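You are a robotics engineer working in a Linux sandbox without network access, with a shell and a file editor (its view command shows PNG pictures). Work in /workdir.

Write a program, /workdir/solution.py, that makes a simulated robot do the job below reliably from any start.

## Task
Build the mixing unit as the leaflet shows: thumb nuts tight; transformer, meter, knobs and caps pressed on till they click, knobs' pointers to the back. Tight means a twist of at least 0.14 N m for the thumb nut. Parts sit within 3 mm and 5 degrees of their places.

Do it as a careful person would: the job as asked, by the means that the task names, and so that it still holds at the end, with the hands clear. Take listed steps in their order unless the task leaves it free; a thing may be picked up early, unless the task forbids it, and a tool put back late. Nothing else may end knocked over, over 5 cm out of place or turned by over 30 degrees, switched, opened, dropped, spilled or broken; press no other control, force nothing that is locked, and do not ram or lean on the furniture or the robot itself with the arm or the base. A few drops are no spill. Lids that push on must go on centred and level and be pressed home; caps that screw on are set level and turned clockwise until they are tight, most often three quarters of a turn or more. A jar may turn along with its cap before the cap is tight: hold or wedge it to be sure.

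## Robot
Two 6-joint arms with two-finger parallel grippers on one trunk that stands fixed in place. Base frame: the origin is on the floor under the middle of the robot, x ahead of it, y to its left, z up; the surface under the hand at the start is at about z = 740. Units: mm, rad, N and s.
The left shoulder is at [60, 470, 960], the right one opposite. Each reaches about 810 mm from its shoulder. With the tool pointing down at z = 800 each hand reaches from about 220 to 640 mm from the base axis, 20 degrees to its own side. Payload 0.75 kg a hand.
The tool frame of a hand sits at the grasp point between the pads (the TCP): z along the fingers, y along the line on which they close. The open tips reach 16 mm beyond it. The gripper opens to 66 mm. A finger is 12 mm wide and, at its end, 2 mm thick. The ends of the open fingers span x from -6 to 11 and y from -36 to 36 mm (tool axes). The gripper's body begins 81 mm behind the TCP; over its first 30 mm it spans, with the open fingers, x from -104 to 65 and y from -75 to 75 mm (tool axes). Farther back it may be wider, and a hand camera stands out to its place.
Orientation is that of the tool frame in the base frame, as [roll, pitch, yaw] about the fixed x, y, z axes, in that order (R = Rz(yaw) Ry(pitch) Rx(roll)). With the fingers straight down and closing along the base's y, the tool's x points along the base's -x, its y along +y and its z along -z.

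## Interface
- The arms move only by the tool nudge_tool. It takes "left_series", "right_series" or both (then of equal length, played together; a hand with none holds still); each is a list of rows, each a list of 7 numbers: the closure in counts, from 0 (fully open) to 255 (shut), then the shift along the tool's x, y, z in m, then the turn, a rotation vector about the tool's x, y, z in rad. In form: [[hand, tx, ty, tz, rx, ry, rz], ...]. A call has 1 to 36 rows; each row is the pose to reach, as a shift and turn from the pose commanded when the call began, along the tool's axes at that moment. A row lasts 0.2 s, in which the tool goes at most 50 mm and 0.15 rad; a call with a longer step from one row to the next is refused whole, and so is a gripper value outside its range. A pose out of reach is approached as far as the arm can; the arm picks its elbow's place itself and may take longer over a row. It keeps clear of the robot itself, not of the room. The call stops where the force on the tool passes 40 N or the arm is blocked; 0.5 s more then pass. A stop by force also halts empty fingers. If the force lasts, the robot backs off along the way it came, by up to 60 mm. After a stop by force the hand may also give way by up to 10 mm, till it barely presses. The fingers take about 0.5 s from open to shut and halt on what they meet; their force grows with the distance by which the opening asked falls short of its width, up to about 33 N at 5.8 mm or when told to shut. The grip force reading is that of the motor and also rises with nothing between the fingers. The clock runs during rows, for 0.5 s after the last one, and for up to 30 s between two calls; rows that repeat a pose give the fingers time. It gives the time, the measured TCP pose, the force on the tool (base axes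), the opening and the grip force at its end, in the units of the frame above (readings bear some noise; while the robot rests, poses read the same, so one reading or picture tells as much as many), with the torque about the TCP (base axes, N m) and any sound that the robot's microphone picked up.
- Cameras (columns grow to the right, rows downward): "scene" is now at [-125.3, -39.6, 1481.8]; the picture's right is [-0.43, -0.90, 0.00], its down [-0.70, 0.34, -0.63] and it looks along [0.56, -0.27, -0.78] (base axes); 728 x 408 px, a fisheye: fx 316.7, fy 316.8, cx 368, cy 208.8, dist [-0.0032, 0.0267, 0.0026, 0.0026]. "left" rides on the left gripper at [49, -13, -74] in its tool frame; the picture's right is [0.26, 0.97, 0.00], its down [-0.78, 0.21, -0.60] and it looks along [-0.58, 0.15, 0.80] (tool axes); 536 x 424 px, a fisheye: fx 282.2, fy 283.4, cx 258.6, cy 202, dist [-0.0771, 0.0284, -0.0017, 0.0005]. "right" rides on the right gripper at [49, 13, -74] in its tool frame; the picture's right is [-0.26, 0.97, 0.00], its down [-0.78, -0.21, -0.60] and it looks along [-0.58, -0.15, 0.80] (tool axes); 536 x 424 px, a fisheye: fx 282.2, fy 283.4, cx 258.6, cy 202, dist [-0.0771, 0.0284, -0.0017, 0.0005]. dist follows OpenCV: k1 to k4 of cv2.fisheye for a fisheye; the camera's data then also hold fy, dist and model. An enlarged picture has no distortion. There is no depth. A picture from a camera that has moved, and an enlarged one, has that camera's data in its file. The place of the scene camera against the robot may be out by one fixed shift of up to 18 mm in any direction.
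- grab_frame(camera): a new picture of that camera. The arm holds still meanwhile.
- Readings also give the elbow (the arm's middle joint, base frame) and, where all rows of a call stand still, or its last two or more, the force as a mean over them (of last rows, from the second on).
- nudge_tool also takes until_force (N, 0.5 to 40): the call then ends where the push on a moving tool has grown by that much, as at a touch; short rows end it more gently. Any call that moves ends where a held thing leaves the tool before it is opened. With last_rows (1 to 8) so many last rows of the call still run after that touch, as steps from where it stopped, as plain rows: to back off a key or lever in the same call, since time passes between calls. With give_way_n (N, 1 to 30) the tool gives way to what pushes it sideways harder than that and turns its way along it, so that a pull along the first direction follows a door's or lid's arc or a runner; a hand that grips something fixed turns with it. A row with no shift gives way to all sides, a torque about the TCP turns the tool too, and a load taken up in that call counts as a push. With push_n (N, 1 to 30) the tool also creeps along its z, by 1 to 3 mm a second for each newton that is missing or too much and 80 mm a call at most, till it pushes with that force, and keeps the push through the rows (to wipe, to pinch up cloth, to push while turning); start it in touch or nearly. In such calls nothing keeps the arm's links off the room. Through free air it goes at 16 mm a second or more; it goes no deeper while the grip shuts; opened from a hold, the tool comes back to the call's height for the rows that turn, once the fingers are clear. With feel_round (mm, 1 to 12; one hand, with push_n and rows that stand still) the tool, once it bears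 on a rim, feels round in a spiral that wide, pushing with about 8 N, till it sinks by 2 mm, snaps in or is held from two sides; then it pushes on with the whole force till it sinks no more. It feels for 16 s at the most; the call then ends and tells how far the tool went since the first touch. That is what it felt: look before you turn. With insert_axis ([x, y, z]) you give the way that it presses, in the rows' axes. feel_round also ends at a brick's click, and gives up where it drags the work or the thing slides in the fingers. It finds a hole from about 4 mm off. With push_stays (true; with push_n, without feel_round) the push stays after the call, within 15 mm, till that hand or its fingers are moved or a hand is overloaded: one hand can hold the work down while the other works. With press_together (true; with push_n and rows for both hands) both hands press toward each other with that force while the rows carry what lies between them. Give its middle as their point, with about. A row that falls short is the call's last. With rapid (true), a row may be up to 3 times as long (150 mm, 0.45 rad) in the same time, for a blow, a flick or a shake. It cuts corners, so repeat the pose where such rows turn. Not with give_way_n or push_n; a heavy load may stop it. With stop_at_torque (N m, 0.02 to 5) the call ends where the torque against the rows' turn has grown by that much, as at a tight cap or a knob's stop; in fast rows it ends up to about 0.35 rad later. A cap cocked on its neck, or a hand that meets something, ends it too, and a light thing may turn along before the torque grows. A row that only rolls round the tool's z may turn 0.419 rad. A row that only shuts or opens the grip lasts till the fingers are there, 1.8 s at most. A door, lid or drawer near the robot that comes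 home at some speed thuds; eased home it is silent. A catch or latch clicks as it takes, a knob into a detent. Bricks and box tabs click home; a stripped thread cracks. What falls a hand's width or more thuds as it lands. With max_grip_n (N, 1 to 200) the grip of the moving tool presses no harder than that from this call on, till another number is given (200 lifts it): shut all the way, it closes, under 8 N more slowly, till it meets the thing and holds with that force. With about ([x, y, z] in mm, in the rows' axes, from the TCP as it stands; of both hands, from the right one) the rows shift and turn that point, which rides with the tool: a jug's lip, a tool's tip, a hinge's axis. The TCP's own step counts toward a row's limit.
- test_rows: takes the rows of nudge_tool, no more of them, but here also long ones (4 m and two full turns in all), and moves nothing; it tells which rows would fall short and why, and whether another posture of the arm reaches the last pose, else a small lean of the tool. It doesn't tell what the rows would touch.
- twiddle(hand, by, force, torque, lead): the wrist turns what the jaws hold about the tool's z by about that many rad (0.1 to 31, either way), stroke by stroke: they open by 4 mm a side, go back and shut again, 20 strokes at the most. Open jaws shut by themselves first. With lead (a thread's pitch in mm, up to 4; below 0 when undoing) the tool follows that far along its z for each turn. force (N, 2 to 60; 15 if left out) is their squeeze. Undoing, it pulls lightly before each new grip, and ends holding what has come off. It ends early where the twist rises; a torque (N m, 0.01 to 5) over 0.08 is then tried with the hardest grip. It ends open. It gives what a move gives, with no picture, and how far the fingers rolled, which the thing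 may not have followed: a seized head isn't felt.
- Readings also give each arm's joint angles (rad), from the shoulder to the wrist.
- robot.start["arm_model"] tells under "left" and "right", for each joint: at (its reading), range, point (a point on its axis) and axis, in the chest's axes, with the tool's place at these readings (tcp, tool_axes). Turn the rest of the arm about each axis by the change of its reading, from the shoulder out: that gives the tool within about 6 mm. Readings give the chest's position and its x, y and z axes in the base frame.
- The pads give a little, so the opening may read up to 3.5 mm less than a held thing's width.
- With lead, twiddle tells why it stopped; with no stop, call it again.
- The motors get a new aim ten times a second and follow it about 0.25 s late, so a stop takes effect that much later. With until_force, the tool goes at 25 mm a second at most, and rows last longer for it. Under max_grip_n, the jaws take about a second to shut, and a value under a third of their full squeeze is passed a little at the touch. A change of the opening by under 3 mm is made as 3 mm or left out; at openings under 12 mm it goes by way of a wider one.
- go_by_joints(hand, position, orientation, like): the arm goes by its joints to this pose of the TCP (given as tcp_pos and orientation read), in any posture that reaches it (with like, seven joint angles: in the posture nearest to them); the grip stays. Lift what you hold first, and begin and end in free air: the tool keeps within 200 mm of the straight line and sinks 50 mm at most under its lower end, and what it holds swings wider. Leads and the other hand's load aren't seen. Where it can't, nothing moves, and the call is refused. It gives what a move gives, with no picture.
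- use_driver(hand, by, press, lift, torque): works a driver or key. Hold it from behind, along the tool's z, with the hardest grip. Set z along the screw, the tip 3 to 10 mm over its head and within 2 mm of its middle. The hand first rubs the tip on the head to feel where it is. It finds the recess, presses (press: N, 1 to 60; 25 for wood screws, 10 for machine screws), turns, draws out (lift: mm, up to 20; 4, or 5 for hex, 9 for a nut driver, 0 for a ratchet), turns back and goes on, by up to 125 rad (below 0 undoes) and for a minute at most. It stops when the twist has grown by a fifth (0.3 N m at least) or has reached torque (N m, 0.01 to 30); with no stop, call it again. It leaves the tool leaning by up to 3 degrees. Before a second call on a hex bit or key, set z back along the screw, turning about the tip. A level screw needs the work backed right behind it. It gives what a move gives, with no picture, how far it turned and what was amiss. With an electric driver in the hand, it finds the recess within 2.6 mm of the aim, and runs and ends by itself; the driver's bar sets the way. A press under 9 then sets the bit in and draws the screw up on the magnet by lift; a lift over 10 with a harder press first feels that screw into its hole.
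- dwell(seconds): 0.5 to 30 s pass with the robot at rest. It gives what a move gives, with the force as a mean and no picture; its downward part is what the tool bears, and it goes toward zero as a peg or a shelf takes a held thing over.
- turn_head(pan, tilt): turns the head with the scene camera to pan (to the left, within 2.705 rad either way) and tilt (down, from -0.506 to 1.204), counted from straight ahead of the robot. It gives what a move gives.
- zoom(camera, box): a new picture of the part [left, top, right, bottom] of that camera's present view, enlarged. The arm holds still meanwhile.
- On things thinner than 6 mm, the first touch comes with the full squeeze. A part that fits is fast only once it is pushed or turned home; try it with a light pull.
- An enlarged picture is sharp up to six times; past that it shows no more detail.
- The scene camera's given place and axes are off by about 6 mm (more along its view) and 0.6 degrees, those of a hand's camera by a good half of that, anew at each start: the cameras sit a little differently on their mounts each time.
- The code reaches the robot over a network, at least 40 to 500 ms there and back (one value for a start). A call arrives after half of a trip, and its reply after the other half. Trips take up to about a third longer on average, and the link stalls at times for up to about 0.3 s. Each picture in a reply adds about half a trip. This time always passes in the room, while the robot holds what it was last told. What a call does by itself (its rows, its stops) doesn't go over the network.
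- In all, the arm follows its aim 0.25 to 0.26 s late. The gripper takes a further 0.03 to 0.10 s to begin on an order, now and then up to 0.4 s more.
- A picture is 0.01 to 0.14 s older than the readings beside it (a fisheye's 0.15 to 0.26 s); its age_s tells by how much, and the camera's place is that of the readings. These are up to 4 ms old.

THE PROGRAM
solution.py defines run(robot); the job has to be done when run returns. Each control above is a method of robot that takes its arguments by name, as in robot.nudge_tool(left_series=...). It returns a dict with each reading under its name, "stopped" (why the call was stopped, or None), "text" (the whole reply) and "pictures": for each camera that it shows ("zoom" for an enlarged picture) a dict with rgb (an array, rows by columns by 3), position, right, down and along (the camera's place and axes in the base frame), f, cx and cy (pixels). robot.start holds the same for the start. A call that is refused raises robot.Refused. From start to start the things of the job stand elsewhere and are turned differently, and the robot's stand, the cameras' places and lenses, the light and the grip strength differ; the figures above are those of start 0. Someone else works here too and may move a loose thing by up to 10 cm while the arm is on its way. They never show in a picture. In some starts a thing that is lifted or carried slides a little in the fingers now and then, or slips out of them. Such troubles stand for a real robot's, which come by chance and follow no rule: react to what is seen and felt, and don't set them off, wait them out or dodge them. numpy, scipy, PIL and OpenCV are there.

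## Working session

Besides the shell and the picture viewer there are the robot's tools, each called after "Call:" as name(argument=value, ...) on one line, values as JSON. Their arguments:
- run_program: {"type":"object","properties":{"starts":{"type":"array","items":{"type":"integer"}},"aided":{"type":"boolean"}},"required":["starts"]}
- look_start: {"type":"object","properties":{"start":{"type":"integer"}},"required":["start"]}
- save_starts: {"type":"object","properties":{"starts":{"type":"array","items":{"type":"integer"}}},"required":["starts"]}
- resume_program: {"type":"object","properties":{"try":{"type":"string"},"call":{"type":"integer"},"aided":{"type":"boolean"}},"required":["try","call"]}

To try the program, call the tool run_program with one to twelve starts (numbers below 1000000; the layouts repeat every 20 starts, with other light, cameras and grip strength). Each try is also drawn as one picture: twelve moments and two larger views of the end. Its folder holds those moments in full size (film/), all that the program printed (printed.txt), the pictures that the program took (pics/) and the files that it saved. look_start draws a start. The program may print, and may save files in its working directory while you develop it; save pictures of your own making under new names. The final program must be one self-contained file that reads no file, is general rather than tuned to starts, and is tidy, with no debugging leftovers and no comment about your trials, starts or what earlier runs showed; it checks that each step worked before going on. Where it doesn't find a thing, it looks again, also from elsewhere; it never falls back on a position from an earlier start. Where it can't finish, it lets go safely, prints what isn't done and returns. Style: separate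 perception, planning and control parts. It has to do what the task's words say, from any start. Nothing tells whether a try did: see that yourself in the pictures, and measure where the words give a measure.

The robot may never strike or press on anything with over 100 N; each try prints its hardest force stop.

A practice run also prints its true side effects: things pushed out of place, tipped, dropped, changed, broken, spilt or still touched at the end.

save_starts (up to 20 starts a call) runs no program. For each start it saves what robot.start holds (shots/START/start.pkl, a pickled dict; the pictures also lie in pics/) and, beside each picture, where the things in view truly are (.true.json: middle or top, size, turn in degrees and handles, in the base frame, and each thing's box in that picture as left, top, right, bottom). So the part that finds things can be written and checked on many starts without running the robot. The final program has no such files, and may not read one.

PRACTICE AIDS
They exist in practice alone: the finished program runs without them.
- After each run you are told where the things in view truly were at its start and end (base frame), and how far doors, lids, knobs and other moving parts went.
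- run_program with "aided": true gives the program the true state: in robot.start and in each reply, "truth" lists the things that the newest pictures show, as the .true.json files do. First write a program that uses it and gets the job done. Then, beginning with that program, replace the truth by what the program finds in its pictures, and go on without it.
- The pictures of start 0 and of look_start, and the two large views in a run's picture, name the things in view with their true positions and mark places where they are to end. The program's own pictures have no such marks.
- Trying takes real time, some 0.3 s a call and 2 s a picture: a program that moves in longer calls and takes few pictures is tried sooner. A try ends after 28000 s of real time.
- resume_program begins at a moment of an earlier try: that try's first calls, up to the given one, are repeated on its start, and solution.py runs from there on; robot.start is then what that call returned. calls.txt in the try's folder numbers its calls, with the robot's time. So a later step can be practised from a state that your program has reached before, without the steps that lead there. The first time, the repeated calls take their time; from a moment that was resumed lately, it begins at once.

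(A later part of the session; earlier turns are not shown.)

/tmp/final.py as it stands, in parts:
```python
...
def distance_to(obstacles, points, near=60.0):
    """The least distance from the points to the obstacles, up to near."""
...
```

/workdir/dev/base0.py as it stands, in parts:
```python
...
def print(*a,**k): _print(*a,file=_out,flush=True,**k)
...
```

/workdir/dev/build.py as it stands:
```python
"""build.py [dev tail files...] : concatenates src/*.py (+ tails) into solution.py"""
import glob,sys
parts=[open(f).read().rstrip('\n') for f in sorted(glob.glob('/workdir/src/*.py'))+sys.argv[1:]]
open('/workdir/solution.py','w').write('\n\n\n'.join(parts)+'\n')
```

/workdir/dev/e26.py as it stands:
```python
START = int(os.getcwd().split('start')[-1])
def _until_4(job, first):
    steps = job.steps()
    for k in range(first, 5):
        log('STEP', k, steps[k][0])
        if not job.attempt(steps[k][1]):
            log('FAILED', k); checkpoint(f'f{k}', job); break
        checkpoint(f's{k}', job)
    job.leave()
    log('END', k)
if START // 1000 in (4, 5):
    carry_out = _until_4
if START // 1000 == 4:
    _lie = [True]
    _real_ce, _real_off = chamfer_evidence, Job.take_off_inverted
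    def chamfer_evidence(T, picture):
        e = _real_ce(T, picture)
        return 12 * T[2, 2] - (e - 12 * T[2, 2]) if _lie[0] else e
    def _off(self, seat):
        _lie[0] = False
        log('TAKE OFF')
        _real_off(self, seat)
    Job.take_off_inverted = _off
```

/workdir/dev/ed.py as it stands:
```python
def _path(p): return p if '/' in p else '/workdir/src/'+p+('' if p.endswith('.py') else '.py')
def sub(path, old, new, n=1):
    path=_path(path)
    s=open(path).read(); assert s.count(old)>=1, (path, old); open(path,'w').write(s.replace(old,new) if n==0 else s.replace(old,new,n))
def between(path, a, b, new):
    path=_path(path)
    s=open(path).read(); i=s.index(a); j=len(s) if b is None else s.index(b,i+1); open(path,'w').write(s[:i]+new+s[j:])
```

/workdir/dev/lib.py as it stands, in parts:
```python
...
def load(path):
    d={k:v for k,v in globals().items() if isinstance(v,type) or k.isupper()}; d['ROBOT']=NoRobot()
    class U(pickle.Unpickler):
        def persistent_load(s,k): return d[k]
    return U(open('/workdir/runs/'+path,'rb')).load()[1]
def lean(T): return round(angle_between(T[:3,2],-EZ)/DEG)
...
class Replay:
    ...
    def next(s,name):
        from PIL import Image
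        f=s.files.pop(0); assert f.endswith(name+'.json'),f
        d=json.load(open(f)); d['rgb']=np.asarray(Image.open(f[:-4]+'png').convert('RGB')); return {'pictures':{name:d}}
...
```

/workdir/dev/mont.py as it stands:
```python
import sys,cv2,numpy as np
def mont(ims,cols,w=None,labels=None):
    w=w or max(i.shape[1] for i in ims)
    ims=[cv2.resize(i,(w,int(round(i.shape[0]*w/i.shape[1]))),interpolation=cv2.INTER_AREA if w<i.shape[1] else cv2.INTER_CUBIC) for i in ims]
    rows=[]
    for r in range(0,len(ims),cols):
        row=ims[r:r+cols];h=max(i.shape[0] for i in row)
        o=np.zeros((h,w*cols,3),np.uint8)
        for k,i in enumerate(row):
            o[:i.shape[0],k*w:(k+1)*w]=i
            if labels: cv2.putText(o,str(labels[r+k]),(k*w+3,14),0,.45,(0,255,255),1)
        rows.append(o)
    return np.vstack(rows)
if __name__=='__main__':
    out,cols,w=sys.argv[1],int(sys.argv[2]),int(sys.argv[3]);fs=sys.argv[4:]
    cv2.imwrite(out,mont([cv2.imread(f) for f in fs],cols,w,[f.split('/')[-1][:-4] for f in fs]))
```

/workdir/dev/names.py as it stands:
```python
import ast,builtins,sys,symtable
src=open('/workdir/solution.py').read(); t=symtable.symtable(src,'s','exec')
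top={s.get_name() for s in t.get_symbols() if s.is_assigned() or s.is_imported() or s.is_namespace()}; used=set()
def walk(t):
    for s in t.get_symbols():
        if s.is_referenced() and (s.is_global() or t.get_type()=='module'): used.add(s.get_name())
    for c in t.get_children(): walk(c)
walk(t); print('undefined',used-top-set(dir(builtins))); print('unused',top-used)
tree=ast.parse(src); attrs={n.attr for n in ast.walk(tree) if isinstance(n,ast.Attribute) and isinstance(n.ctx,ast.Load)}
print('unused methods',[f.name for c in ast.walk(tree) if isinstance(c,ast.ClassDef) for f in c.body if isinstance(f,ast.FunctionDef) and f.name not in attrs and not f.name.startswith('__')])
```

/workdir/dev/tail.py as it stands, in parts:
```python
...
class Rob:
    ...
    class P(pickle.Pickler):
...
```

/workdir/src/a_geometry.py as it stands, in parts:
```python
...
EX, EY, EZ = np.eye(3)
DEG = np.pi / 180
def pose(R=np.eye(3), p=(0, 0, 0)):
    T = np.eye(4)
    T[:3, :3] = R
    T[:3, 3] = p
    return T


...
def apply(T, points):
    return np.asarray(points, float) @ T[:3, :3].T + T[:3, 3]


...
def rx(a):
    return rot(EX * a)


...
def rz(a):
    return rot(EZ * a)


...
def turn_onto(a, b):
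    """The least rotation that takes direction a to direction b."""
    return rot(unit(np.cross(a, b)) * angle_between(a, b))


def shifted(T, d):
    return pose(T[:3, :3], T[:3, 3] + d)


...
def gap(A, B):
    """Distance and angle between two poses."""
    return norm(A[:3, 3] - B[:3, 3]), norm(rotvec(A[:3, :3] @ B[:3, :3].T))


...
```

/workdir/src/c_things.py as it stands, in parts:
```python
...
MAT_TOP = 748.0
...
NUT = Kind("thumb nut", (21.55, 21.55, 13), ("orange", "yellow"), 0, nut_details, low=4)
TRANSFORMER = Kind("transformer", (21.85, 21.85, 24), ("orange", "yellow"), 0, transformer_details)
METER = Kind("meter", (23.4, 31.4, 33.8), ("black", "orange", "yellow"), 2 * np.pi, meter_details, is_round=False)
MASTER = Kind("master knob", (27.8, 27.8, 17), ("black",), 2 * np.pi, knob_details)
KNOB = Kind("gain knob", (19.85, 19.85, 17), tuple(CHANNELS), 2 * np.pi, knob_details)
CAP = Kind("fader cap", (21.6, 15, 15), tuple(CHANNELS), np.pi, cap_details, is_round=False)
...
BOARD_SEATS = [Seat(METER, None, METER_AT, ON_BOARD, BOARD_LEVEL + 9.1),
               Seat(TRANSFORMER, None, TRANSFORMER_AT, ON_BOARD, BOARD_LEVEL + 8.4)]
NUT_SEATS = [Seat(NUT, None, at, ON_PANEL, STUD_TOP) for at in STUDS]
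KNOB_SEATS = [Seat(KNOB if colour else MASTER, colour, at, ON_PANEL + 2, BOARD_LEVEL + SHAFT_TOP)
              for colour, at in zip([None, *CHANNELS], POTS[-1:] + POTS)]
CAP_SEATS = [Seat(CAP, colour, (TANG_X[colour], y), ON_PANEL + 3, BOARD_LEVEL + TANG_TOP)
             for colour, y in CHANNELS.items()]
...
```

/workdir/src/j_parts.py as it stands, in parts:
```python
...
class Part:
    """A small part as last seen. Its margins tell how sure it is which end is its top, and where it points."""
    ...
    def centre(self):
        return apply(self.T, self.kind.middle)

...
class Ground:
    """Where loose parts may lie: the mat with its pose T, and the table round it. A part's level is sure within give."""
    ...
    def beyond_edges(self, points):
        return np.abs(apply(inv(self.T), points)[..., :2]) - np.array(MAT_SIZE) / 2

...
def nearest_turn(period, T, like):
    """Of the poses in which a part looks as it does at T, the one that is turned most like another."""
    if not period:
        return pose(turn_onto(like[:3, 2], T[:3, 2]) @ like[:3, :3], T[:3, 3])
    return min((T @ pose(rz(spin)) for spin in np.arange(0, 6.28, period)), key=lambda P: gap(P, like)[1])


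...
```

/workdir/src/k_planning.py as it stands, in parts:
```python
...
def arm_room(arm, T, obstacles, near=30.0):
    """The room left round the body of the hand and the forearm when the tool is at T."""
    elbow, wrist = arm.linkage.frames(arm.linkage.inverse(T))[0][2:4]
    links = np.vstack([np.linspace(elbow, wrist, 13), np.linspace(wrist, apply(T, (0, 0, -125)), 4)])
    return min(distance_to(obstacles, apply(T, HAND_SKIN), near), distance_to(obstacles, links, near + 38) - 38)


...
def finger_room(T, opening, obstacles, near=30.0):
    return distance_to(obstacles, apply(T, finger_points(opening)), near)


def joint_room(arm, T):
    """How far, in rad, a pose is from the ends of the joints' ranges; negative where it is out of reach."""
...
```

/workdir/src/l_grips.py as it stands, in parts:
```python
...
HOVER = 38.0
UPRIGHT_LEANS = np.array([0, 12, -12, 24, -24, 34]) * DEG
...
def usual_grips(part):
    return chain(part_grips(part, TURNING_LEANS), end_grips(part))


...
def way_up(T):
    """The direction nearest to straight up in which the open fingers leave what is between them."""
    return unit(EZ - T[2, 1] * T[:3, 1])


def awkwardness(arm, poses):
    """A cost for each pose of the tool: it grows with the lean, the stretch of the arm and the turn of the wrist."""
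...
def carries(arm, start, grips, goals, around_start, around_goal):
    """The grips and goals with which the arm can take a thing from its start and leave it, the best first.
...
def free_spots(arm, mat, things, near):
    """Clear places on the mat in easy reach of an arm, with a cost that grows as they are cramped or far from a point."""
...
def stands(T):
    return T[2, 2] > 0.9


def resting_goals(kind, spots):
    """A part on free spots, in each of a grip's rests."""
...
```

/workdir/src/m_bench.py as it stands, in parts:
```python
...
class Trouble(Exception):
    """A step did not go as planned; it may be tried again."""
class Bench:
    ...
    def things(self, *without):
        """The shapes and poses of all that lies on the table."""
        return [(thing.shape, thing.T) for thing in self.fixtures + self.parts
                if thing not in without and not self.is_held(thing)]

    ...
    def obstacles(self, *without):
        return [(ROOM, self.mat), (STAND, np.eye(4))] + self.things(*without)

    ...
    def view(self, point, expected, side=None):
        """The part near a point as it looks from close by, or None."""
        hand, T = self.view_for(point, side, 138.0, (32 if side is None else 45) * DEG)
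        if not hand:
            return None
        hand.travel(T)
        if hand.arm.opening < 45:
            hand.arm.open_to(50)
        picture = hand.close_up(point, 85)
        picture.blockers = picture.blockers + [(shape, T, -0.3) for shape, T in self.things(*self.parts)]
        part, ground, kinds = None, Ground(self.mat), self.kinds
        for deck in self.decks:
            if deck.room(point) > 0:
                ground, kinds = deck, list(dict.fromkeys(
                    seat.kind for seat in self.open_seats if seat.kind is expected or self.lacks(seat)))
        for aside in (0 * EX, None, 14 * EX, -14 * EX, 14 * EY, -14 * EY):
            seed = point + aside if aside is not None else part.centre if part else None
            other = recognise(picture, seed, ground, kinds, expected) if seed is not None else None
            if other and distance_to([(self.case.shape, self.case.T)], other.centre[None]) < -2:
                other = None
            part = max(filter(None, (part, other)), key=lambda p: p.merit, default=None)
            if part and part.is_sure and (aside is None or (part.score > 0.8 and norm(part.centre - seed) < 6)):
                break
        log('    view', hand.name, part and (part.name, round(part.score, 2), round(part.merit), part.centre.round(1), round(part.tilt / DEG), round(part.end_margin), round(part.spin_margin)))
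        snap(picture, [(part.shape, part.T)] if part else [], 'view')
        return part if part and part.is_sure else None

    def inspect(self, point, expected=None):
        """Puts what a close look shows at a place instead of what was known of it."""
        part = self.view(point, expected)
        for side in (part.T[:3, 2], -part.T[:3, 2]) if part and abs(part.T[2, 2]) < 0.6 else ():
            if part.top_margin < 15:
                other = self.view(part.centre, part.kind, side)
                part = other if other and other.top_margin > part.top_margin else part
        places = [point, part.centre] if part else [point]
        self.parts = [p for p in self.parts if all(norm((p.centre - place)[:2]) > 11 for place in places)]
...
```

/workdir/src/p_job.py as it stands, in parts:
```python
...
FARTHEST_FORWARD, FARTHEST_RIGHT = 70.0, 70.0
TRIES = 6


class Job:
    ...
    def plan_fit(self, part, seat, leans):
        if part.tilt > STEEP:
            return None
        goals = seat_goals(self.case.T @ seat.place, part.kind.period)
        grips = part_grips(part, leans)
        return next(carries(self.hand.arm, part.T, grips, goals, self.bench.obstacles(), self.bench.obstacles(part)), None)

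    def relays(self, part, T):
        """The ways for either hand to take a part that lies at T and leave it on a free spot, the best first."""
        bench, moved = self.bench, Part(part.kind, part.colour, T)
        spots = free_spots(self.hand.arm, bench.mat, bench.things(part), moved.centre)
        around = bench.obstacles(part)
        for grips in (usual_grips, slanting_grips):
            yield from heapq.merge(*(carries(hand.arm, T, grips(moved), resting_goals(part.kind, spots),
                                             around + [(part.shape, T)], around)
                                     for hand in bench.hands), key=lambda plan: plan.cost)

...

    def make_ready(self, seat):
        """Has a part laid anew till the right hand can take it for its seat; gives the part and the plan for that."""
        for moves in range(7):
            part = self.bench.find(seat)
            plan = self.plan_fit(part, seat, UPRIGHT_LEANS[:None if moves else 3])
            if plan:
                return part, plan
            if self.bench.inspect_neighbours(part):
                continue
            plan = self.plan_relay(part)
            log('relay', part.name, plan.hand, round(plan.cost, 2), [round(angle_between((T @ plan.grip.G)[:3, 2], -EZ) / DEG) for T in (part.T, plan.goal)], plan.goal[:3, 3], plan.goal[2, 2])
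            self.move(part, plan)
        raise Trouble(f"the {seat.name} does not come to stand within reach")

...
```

View /tmp/r97.png

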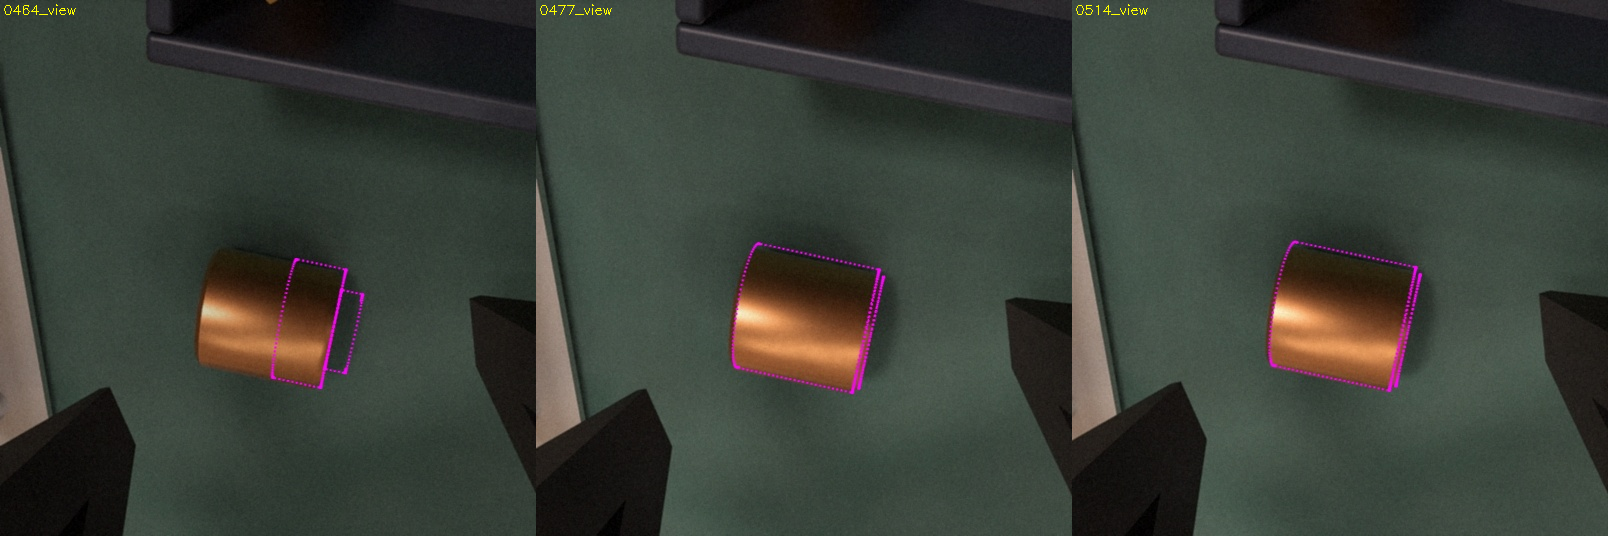

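```bash
cd /workdir; python3 - <<'EOF'
exec(open('/workdir/dev/ed.py').read())
sub('m_bench','''        """The part near a point as it looks from close by, or None."""''','''        """What a part near a point most likely is, as it looks from close by, or None."""''')
sub('m_bench','''        return part if part and part.is_sure else None

    def inspect(self, point, expected=None):
        """Puts what a close look shows at a place instead of what was known of it."""
        part = self.view(point, expected)
        for side in (part.T[:3, 2], -part.T[:3, 2]) if part and abs(part.T[2, 2]) < 0.6 else ():
            if part.top_margin < 15:
                other = self.view(part.centre, part.kind, side)
                part = other if other and other.top_margin > part.top_margin else part
''','''        return part if part and part.merit > 33 else None

    def make_out(self, point, expected):
        """The part near a point, or None. In doubt of what it is, or which end is its top, it is seen from two more sides."""
        part = self.view(point, expected)
        if not part:
            return None
        lies = abs(part.T[2, 2]) < 0.6
        axis = part.T[:3, 2] if lies else rz(np.random.uniform(0, np.pi)) @ EX
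        for side in (axis, -axis):
            if not part.is_sure or (lies and part.top_margin < 15):
                other = self.view(part.centre, part.kind if part.is_sure else expected, side)
                part = max(filter(None, (part, other)), key=lambda part: (part.is_sure, part.top_margin))
        return part if part.is_sure else None

    def inspect(self, point, expected=None):
        """Puts what a close look shows at a place instead of what was known of it."""
        part = self.make_out(point, expected)
''')
between('p_job','    def relays(self, part, T):','    def make_ready(self, seat):','''    def relays(self, part, T, near):
        """The ways for either hand to take a part that lies at T and leave it on a free spot near a point, the best first."""
        bench, moved = self.bench, Part(part.kind, part.colour, T)
        spots = free_spots(self.hand.arm, bench.mat, bench.things(part), near)
        around = bench.obstacles(part)
        for grips in (usual_grips, slanting_grips):
            yield from heapq.merge(*(carries(hand.arm, T, grips(moved), resting_goals(part.kind, spots),
                                             around + [(part.shape, T)], around)
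                                     for hand in bench.hands), key=lambda plan: plan.cost)

    def cost_to_stand(self, part, T):
        """What it costs to set a part upright from a pose. Less counts where there are several ways.

        From its head it first has to be laid on its side.
        """
        plans = list(islice(self.relays(part, T, T[:3, 3]), 40))
        costs = [plan.cost for plan in plans if stands(plan.goal)]
        if costs:
            return costs[0] + 3 / len(costs) ** 0.5
        return 12.0 if T[2, 2] < -0.9 and any(plan.goal[2, 2] > -0.9 for plan in plans) else 20.0

    def plan_relay(self, part):
        """A move that leaves a part upright, or else the one after which it is best set upright."""
        def is_new(T):
            period = 0 if part.kind.is_round else np.pi
            gaps = (gap(nearest_turn(period, T, other), other) for other in [part.T] + [plan.goal for plan in plans])
            return all(shift > 50 or turn > 0.6 for shift, turn in gaps)

        plans = []
        for near, most in ((part.centre, 12), (BETWEEN_HANDS, 20)):
            for plan in islice(self.relays(part, part.T, near), 400):
                if stands(plan.goal):
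                    return plan
                if len(plans) < most and is_new(plan.goal):
                    plans.append(plan)
        if not plans:
            raise Trouble(f"the {part.name} is out of reach")
        return min(plans, key=lambda plan: plan.cost + self.cost_to_stand(part, plan.goal) + np.random.uniform(0, 0.3))

''')
sub('p_job','''TRIES = 6
''','''BETWEEN_HANDS = np.array([340.0, -60.0, MAT_TOP])
TRIES = 6
''')
EOF
grep -n "self.view(\|bench.view(" src/*.py | cut -c1-120
cat > dev/r39.py <<'EOF'
exec(open('/workdir/dev/lib.py').read())
from multiprocessing import Pool
def case(i):
    rng=np.random.default_rng(i)
    run,ck,kind=[('057_start4004','s3',TRANSFORMER),('057_start4001','s3',TRANSFORMER),('056_start302','s9',KNOB),('056_start307','s5',NUT),('056_start308','s14',CAP),('056_start309','s2',METER),('056_start310','s9',MASTER)][i%7]
    job=load(f'{run}/{ck}.ck'); b=job.bench
    seat=next(s for s in BOARD_SEATS+NUT_SEATS+KNOB_SEATS+CAP_SEATS if s.kind is kind)
    part=next(p for p in b.parts if p.kind is kind); b.parts=[p for p in b.parts if p is part or p.kind is not kind]
    while True:
        at=apply(b.case.T,(rng.uniform(110,170),rng.uniform(-130,130),0)) if i<14 else apply(b.mat,(rng.uniform(-160,160),rng.uniform(-420,420),0))
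        if distance_to(b.things(part),at[None]+EZ*8)>18 and Ground(b.mat).beyond_edges(at).max()<-8: break
    R=rz(rng.uniform(0,6.28))@rx(np.pi if i<7 or (i>=14 and i%2) else np.pi/2)
    part.T=pose(R,at-R@kind.middle*(1,1,0)-EZ*(kind.skin@R.T)[:,2].min())
    t=time.time(); out=[(part.centre[:2].round().tolist(),round(part.tilt/DEG))]
    for k in range(6):
        if job.plan_fit(part,seat,UPRIGHT_LEANS): out.append('OK'); break
        try: plan=job.plan_relay(part)
        except Trouble as e: out.append(str(e)); break
        part.T=plan.goal
        if stands(part.T): part.T=pose(turn_onto(part.T[:3,2],EZ)@part.T[:3,:3],part.T[:3,3]*(1,1,0)+EZ*MAT_TOP)
        out.append((plan.hand[0],round(plan.cost,1),part.centre[:2].round().tolist(),round(part.tilt/DEG)))
    print(i,kind.name,round(time.time()-t),*out,flush=True)
with Pool(2) as P: P.map(case,range(int(sys.argv[1]),int(sys.argv[2])),1)
EOF
OMP_NUM_THREADS=1 OPENBLAS_NUM_THREADS=1 timeout 560 python3 dev/r39.py 0 14
```

```text
src/m_bench.py:164:        part = self.view(point, expected)
src/m_bench.py:171:                other = self.view(part.centre, part.kind if part.is_sure else expected, side)
0 transformer 90 ([601.0, -308.0], 180) ('r', np.float64(8.4), [345.0, -74.0], 180) ('r', np.float64(6.7), [355.0, 26.0], 90) ('l', np.float64(2.0), [357.0, 28.0], 0) OK
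1 transformer 103 ([598.0, -127.0], 180) ('r', np.float64(9.6), [380.0, -22.0], 180) ('l', np.float64(6.7), [340.0, 28.0], 90) ('r', np.float64(2.1), [342.0, 36.0], 0) OK
3 thumb nut 10 ([592.0, -373.0], 180) the thumb nut is out of reach
4 fader cap 1 ([607.0, -250.0], 180) the yellow fader cap is out of reach
2 gain knob 43 ([581.0, -277.0], 180) ('r', np.float64(6.6), [608.0, -313.0], 90) ('r', np.float64(2.2), [607.0, -315.0], 0) OK
5 meter 34 ([608.0, -151.0], 180) ('r', np.float64(9.2), [333.0, -49.0], 180) ('l', np.float64(6.8), [333.0, -49.0], 90) ('r', np.float64(2.2), [330.0, -45.0], 0) OK
7 transformer 4 ([604.0, -145.0], 90) ('r', np.float64(2.9), [472.0, -62.0], 0) OK
6 master knob 31 ([532.0, -247.0], 180) ('r', np.float64(6.7), [535.0, -305.0], 90) ('r', np.float64(2.2), [535.0, -307.0], 0) OK
9 gain knob 3 ([617.0, -280.0], 90) ('r', np.float64(3.7), [618.0, -285.0], 0) OK
8 transformer 65 ([587.0, -117.0], 90) ('r', np.float64(4.9), [320.0, -92.0], 90) ('r', np.float64(2.2), [319.0, -89.0], 0) OK
11 fader cap 18 ([558.0, -253.0], 90) ('r', np.float64(6.4), [343.0, -57.0], 90) ('l', np.float64(2.7), [343.0, -55.0], 0) OK
10 thumb nut 67 ([617.0, -399.0], 90) ('r', np.float64(4.6), [340.0, -64.0], 90) ('r', np.float64(1.9), [339.0, -65.0], 0) OK
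12 meter 17 ([575.0, -114.0], 90) ('r', np.float64(4.9), [333.0, -49.0], 90) ('r', np.float64(2.2), [330.0, -45.0], 0) OK
13 master knob 73 ([552.0, -114.0], 90) ('r', np.float64(4.9), [535.0, -165.0], 90) ('r', np.float64(2.3), [535.0, -167.0], 0) OK
```

```bash
cd /workdir; cat > dev/r40.py <<'EOF'
exec(open('/workdir/dev/lib.py').read())
for run,ck,kind,at in (('056_start307','s5',NUT,(592,-373)),('056_start308','s14',CAP,(607,-250))):
    job=load(f'{run}/{ck}.ck'); b=job.bench; arm=b.right.arm
    part=next(p for p in b.parts if p.kind is kind)
    R=rx(np.pi); part.T=pose(R,np.r_[at,MAT_TOP]-R@kind.middle*(1,1,0)-EZ*(kind.skin@R.T)[:,2].min())
    print(b.case.T[:3,3],b.mat[:3,3],arm.shoulder,distance_to(b.things(part),part.centre[None]))
    obs=b.obstacles()
    c=Counter()
    for g in usual_grips(part):
        T=part.T@g.coming
        if not np.isfinite(awkwardness(arm,T[None])[0]): c['awk']+=1; continue
        P=[shifted(T,way_up(T)*h) for h in (0,12,HOVER)]
        c[(lean(T),all(joint_room(arm,p)>0 for p in P),all(finger_room(p,g.width+8,obs,3)>2.2 for p in P),all(arm_room(arm,p,obs,11)>10 for p in P))]+=1
    print(sorted(c.items(),key=str))
EOF
python3 dev/r40.py; sed -n 1,110p src/k_planning.py
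```

```text
[ 476.36 -304.35  748.  ] [ 465.52 -303.43  748.04] [  66.21 -478.99  957.54] 25.849593314901313
[('awk', 2847), ((0, False, False, False), 1), ((0, False, False, True), 6), ((0, False, True, True), 2), ((0, True, False, False), 54), ((0, True, False, True), 49), ((0, True, True, False), 8), ((30, False, False, False), 26), ((30, True, False, False), 131), ((30, True, False, True), 2), ((40, False, False, False), 36), ((40, True, False, False), 108), ((50, False, False, False), 60), ((50, True, False, False), 78)]
[ 440.63 -254.68  748.  ] [ 459.85 -245.58  747.99] [  70.21 -470.46  958.68] 60.0
[('awk', 336), ((0, True, True, False), 12), ((30, True, True, False), 12), ((40, True, False, False), 3), ((40, True, True, False), 9), ((50, True, False, False), 7), ((50, True, True, False), 5)]
# =====================================================================================
# Planning: what an arm can reach without touching anything, and the way there
# =====================================================================================

WRIST_REACH = 596.0
CRUISE_HEIGHT, CRUISE_ROOM = 890.0, 24.0
JOINT_MARGIN = np.array([0.1, 0.04, 0.1, 0.1, 0.1, 0.15])


def finger_skin():
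    """Rows of x, z and outward distance that cover a finger."""
    rows = []
    for z in np.linspace(TIP, -70, 22):
        front = np.interp(z, (-81, -46, -30, TIP), (22, 28, 18.3, 9.1))
        back = np.interp(z, (-81, -50, TIP), (-36, -25, -1))
        thick = np.interp(z, (-42, -30, TIP), (22, 18.4, 1.6))
        rows += [(x, z, outward) for x in np.linspace(back, front, 3 if z > 0 else 6) for outward in (0, thick)]
    return np.array(rows)


FINGER_SKIN = finger_skin()
RAIL = grid([-26, 0, 26], np.linspace(-76, 76, 11), [-73, -103])
BRACKET = grid(np.linspace(-121, -40, 6), [-26, 0, 26], [-93, -116, -140])
CAMERA = grid([45, 65], [-27, 0, 27], [-68, -97])
HAND_SKIN = np.vstack([RAIL, BRACKET, CAMERA])


def finger_points(opening):
    return np.hstack([finger_point(side, opening, *FINGER_SKIN.T) for side in (1, -1)]).T


def distance_to(obstacles, points, near=60.0):
    """The least distance from the points to the obstacles, up to near."""
    least = near
    for shape, T in obstacles:
        local = (points - T[:3, 3]) @ T[:3, :3]
        close = local[((local > shape.bounds[0] - least) & (local < shape.bounds[1] + least)).all(1)]
        if len(close):
            least = min(least, shape.distance(close).min())
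    return least


def arm_room(arm, T, obstacles, near=30.0):
    """The room left round the body of the hand and the forearm when the tool is at T."""
    elbow, wrist = arm.linkage.frames(arm.linkage.inverse(T))[0][2:4]
    links = np.vstack([np.linspace(elbow, wrist, 13), np.linspace(wrist, apply(T, (0, 0, -125)), 4)])
    return min(distance_to(obstacles, apply(T, HAND_SKIN), near), distance_to(obstacles, links, near + 38) - 38)


def arm_blockers(arm):
    """Rough shapes for what an arm hides from the head."""
    joints, _, T = arm.linkage.frames(arm.joints)
    chain = [joints[0] - EZ * 150, joints[0], joints[2], joints[3], apply(T, (0, 0, -90))]
    blockers = [(hand_shape(arm.opening), arm.tool, -4.0)]
    for a, b in zip(chain, chain[1:]):
        link = Shape(1e3)
        link.cylinder(0, 0, -40, norm(b - a) + 40, 105)
        blockers.append((link, pose(turn_onto(EZ, b - a), a), 0.0))
    return blockers


def finger_room(T, opening, obstacles, near=30.0):
    return distance_to(obstacles, apply(T, finger_points(opening)), near)


def joint_room(arm, T):
    """How far, in rad, a pose is from the ends of the joints' ranges; negative where it is out of reach."""
    T = shifted(T, arm.linkage.shoulder - arm.shoulder)
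    spare = WRIST_REACH - norm(arm.linkage.wrist_offset(T))
    if spare < 0:
        return spare
    q = arm.linkage.inverse(T)
    return min((q - JOINT_RANGE[:, 0] - JOINT_MARGIN).min(), (JOINT_RANGE[:, 1] - q - JOINT_MARGIN).min(),
               q[4] - 0.3, 1.7 - abs(q[3]))


def is_free(arm, T, opening, obstacles, room):
    return (joint_room(arm, T) > 0 and arm_room(arm, T, obstacles, room) >= room
            and finger_room(T, opening, obstacles, room) >= room)


def free_turn(arm, T, centre, sense, obstacles):
    """How far the hand can turn about the upright through a point; sense is 1 for clockwise and -1 for the other way."""
    def is_blocked(P):
        return abs(arm.linkage.inverse(P)[5]) > max(2.8, roll) or arm_room(arm, P, obstacles, 12) < min(12, room - 0.5)

    roll, room = abs(arm.linkage.inverse(T)[5]), arm_room(arm, T, obstacles, 13)
    angles = sense * np.arange(0, 5.8, 0.1)
    return next((a for a, b in zip(angles, angles[1:]) if is_blocked(turned(T, rz(-b), centre))), angles[-1])


def bearing(arm, point):
    return heading(point - arm.linkage.shoulder)


def view_pose(mount, point, distance, R, through=(14, 0, 16)):
    """The tool's pose at which its camera sees a point from this far, in line with a point of the tool."""
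    eye = mount[:3, 3]
    return pose(R, point - R @ (eye + unit(through - eye) * distance))


def drawn_in(arm, towards, radius, height):
    return pose(tool_axes(towards), (arm.linkage.shoulder + rz(towards) @ (radius, 0, 0)) * (1, 1, 0) + EZ * height)


def way_room(arm, start, goal, obstacles, load):
    """The least room for the arm, and for the fingers with their load, along the joints' straight way."""
    a, b = arm.calibration.joints_for(start), arm.calibration.joints_for(goal)
    shift, turn = gap(start, goal)[0], np.abs(b - a).max()
    carried = np.vstack([finger_points(arm.opening), *load])
```

```bash
cd /workdir; cp -r src backup/src_$(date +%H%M); cat dev/final.py; python3 dev/final.py; python3 dev/names.py; wc -l solution.py; awk 'length>130' solution.py | wc -l; grep -n -i "log(\|snap(\|truth\|RB\.\|open(\|pickle\|trial\|start [0-9]\|debug\|TODO" solution.py | head; sed -n 1,45p solution.py
```

```text
"""final.py [out] : concatenates src/*.py without the log and snap lines"""
import glob,sys,re,ast
text='\n\n\n'.join(open(f).read().rstrip('\n') for f in sorted(glob.glob('/workdir/src/*.py')))+'\n'
text=''.join(l for l in text.splitlines(True) if not re.match(r'\s*(log|snap)\(',l))
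ast.parse(text); assert not re.search(r'\b(log|snap)\(',text.replace('np.log(','')) and not re.search(r'\b(SC|RB)\b',text)
open(sys.argv[1] if len(sys.argv)>1 else '/workdir/solution.py','w').write(text)
undefined set()
unused {'run', 'GAIN_X'}
unused methods []
3198 solution.py
0
878:    """The errors between an arm's readings and the truth: of its foot, its joints, its sag and its hand."""
1555:    return 50 * end * np.log(sharpness / 2.9 + 0.01) * is_plain * np.clip(5 * abs(unit(to_eye)[2]) - 1, 0, 1) + 12 * T[2, 2]
import copy
import heapq
from collections import Counter, namedtuple
from contextlib import suppress
from functools import cached_property, partial, reduce
from itertools import chain, islice

import cv2
import numpy as np
from scipy.spatial import ConvexHull
from scipy.spatial.transform import Rotation

# =====================================================================================
# Geometry. Lengths are in mm, angles in rad, poses are 4 x 4 matrices.
# =====================================================================================

EX, EY, EZ = np.eye(3)
DEG = np.pi / 180


def pose(R=np.eye(3), p=(0, 0, 0)):
    T = np.eye(4)
    T[:3, :3] = R
    T[:3, 3] = p
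    return T


def inv(T):
    return pose(T[:3, :3].T, -T[:3, :3].T @ T[:3, 3])


def apply(T, points):
    return np.asarray(points, float) @ T[:3, :3].T + T[:3, 3]


def unit(v):
    v = np.asarray(v, float)
    return v / (np.linalg.norm(v, axis=-1, keepdims=True) + 1e-12)


def norm(v):
    return float(np.linalg.norm(v))


def grid(*axes):
```

```bash
cd /workdir; sed -n 60,202p src/h_control.py; cat dev/slips.py
```

```text
        return twists(origins, axes, apply(read, point))

    def give(self, q, point, force):
        """How far each joint yields to a force in N on a point of the tool."""
        return force @ self.jacobian(q, point)[:3] / 1000 / STIFFNESS

    def lag(self, q, way):
        """Where each joint comes to rest against its aim when it moves this way (1, -1, or 0 for not at all)."""
        reach = norm(self.linkage.wrist_offset(self.linkage.forward(q))[:2])
        sag = np.array([0, 4.5 + 0.0335 * reach, 5, 0, 1, 0]) * 1e-3 + self.give(q, *self.load)
        friction = np.array([2.3, 4.5 + 0.018 * reach, 6, 2.8, 4, 2.5]) * 1e-3
        return sag - way * friction + ((1 + way) * self.trim[0] + (1 - way) * self.trim[1]) / 2

    def send(self, aims, **options):
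        """Runs rows to these commanded poses, with more rows where a step is too long."""
        path = [self.aim]
        for T in aims:
            shift, turn = gap(T, path[-1])
            n = int(max(shift / ROW_SHIFT, turn / ROW_TURN) / (3 if options.get("rapid") else 1)) + 1
            path += [blend(path[-1], T, k / n) for k in range(1, n + 1)]
        for first in range(1, len(path), MOST_ROWS):
            chunk = path[first:first + MOST_ROWS]
            rows = [[int(self.closure), *(D[:3, 3] / 1000).tolist(), *rotvec(D).tolist()]
                    for D in inv(self.aim) @ np.array(chunk)]
            if not self._take(self.robot.nudge_tool(**{f"{self.name}_series": rows}, **options), chunk[-1]):
                return False
        return True

    def set_aim_anew(self):
        """Rows count from the aim, which drifts, and is unknown after a stop. A move by the joints to where they are sets it."""
        q = self.joints
        aim = self.linkage.forward(q - self.lag(q, 0))
        with suppress(self.robot.Refused):
            reply = self.robot.go_by_joints(hand=self.name, position=aim[:3, 3].tolist(), like=np.insert(q, 2, 0).tolist(),
                                            orientation=Rotation.from_matrix(aim[:3, :3]).as_euler("xyz").tolist())
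            self.aim_is_known = True
            self._take(reply, aim)

    def swing(self, stops):
        """Goes through free air, by the joints' straight way from one stop to the next; gives whether it got there."""
        path, self.aim_is_known = [self.joints], False
        for q in stops:
            poses = [self.linkage.forward(between) for between in np.linspace(path[-1], q, 9)]
            shift, turn = np.sum([gap(a, b) for a, b in zip(poses, poses[1:])], 0)
            rows = max(shift / 55, turn / 0.22) + min(max(shift / 10, turn / 0.05), 3)
            path += list(path[-1] + np.outer(1 - np.cos(np.linspace(0, np.pi, int(rows) + 2)[1:]), q - path[-1]) / 2)
        return self.follow(path[1:], free=False, rapid=True) and gap(self.read, poses[-1])[0] < 20

    def follow(self, path, free=True, **options):
        """Leads the joints along a path. At its end the aims go to the middle of the friction, where nothing creeps."""
        if not self.aim_is_known:
            self.set_aim_anew()
        stops = np.array([self.joints, *path])
        ways = np.sign(np.diff(stops, axis=0)) * (np.ptp(stops, axis=0) > 3e-4)
        aims = [q - self.lag(q, way) for q, way in zip([*stops, stops[-1]], [ways[0], *ways, 0])]
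        done = self.send([self.linkage.forward(q) for q in aims], **options)
        if done and free and self.aim_is_known:
            miss = np.clip(self.joints - stops[-1], -0.01, 0.01)
            self.trim += 0.3 * miss * np.array([ways[-1] >= 0, ways[-1] <= 0])
        return done

    def glide(self, T, stride=12.0, **how):
        """Goes straight to a true pose, and slows down towards it."""
        start = self.tool
        shift, turn = gap(T, start)
        shares = 1 - np.linspace(1, 0, int(max(shift, 200 * turn) / stride) + 3)[1:] ** 2
        return self.follow([self.calibration.joints_for(blend(start, T, share)) for share in shares], **how)

    def settle(self, T, point=PAD, lever=25.0, within=0.35, tries=16, for_dip=False):
        """Sets a point of the tool right, or right for a dip, with the few joints that do it best.

        A turn counts as much as it moves something lever mm from the point. Each try comes out a little by chance.
        """
        for tried in range(tries):
            q = self.joints
            J = self.jacobian(q, point)
            weights = np.diag([1, 1, 0.35 if for_dip else 0.6, lever / 2, lever / 2, lever])
            weights[:2, 2] = -J[:2, 1] / J[2, 1] * for_dip
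            wanted = weights @ difference(T @ pose(p=point), self.tool @ pose(p=point))
            choices = []
            for used in grid(*[(0, 1)] * 6):
                A = weights @ J * used
                step = np.linalg.solve(A.T @ A + 100 * np.eye(6), A.T @ wanted)
                choices.append((norm(A @ step - wanted) ** 2 + norm(A * SCATTER) ** 2 + 100 * step @ step, step))
            step = min(choices, key=lambda choice: choice[0])[1]
            log('      settle', wanted, step * 1e3)
            if norm(wanted) < within * (1 + tried / 8) or not step.any():
                break
            self.follow([q + 0.7 * step, q + step])

    def dipped(self, q, depth):
        """The joints after the shoulder alone has lowered the tool; no other move is as true to its line."""
        return q - np.eye(6)[1] * depth / self.jacobian(q, PAD)[2, 1]

    def before_dip(self, T, depth):
        return self.calibration.true_pose(self.dipped(self.calibration.joints_for(T), -depth))

    def dip(self, depth):
        q = self.joints
        return self.follow([self.dipped(q, d) for d in np.linspace(0, depth, int(abs(depth) / 2.5) + 2)[1:]], free=False)

    def sink(self, depth):
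        """Goes straight down from where it is, as far as it can."""
        return self.glide(shifted(self.tool, -depth * EZ), 4.0, free=False)

    def work_down(self, shift, radii):
        """Makes a shift with a small circling, which frees what catches on an edge."""
        T, shares = self.tool, np.linspace(0, 1, 22)[1:]
        circling = [rz(4 * np.pi * s) @ EX * (*radii, 0) * min(1, 5 * (1 - s)) for s in shares]
        path = [shifted(T, round_about + shift * min(1, 1.5 * s)) for s, round_about in zip(shares, circling)]
        return self.follow([self.calibration.joints_for(P) for P in path], free=False)

    def press(self, T, force):
        """Goes down to a true pose just below, bears on with about so many N, and eases off."""
        q = self.calibration.joints_for(T)
        give = self.give(q, PAD, -force * EZ)
        way = np.tanh((q - self.calibration.joints_for(shifted(T, EZ * 5))) / 0.002)
        aims = [q - self.lag(q, way) + share * give for share in (0, 0.25, 0.5, 0.75, 1, 1, 1, 0.5)]
        return self.send([self.linkage.forward(aim) for aim in [*aims, q - self.lag(q, 0)]])

    def spin(self, T, centre, angle, shift=np.zeros(3), pace=0.38):
        """Turns the hand from a true pose, clockwise about the upright through a point, and shifts it on the way."""
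        shares = np.linspace(0, 1, int(abs(angle) / pace) + 2)[1:]
        path = [self.calibration.joints_for(shifted(turned(T, rz(-angle * s), centre), shift * s)) for s in shares]
        return self.follow(path, free=False, rapid=True)

    def twist(self, T):
        """Turns the hand on to a true pose; gives the torque against that in N m."""
        self.follow([self.calibration.joints_for(T)] * 2, free=False)
        return self.reading("torque")[2]

    def rest(self):
        self._take(self.robot.dwell(seconds=0.5), self.aim)

    def open_to(self, opening):
        self.closure = int(np.clip(round(255 * (1 - opening / FULL_OPENING)), 0, 255))
        self.send([self.aim] * 3)

    def shut(self):
        self.open_to(0.0)
        return self.opening


import re,glob,numpy as np,sys
for f in sorted(glob.glob(f'/workdir/runs/{sys.argv[1]}_*/out.txt')):
    step=0;k=None;n=0;ev=[]
    for l in open(f):
        if 'STEP' in l: step=int(l.split()[3])
        if 'at grip' in l: k=0;n+=1
        if ' dip ' in l or ' put ' in l or 'sunk' in l or 'TROUBLE' in l: k=None
        if 'left the tool' in l and step not in (6,7,8,9): ev.append(f'{step}:OUT')
        if ' hold ' in l and k is not None:
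            v=np.array(re.findall(r'\[([^\[\]]*)\]',l)[1].split(),float);k+=1
            if k>1 and (np.linalg.norm(v[:3])>0.7 or np.linalg.norm(v[3:])>45): ev.append(f'{step}:{v.round(0).tolist()}')
    print(f.split('/')[-2],n,*ev)
```

```bash
cd /workdir; python3 dev/build.py dev/tail.py dev/e26.py
```

```text
(no output)
```

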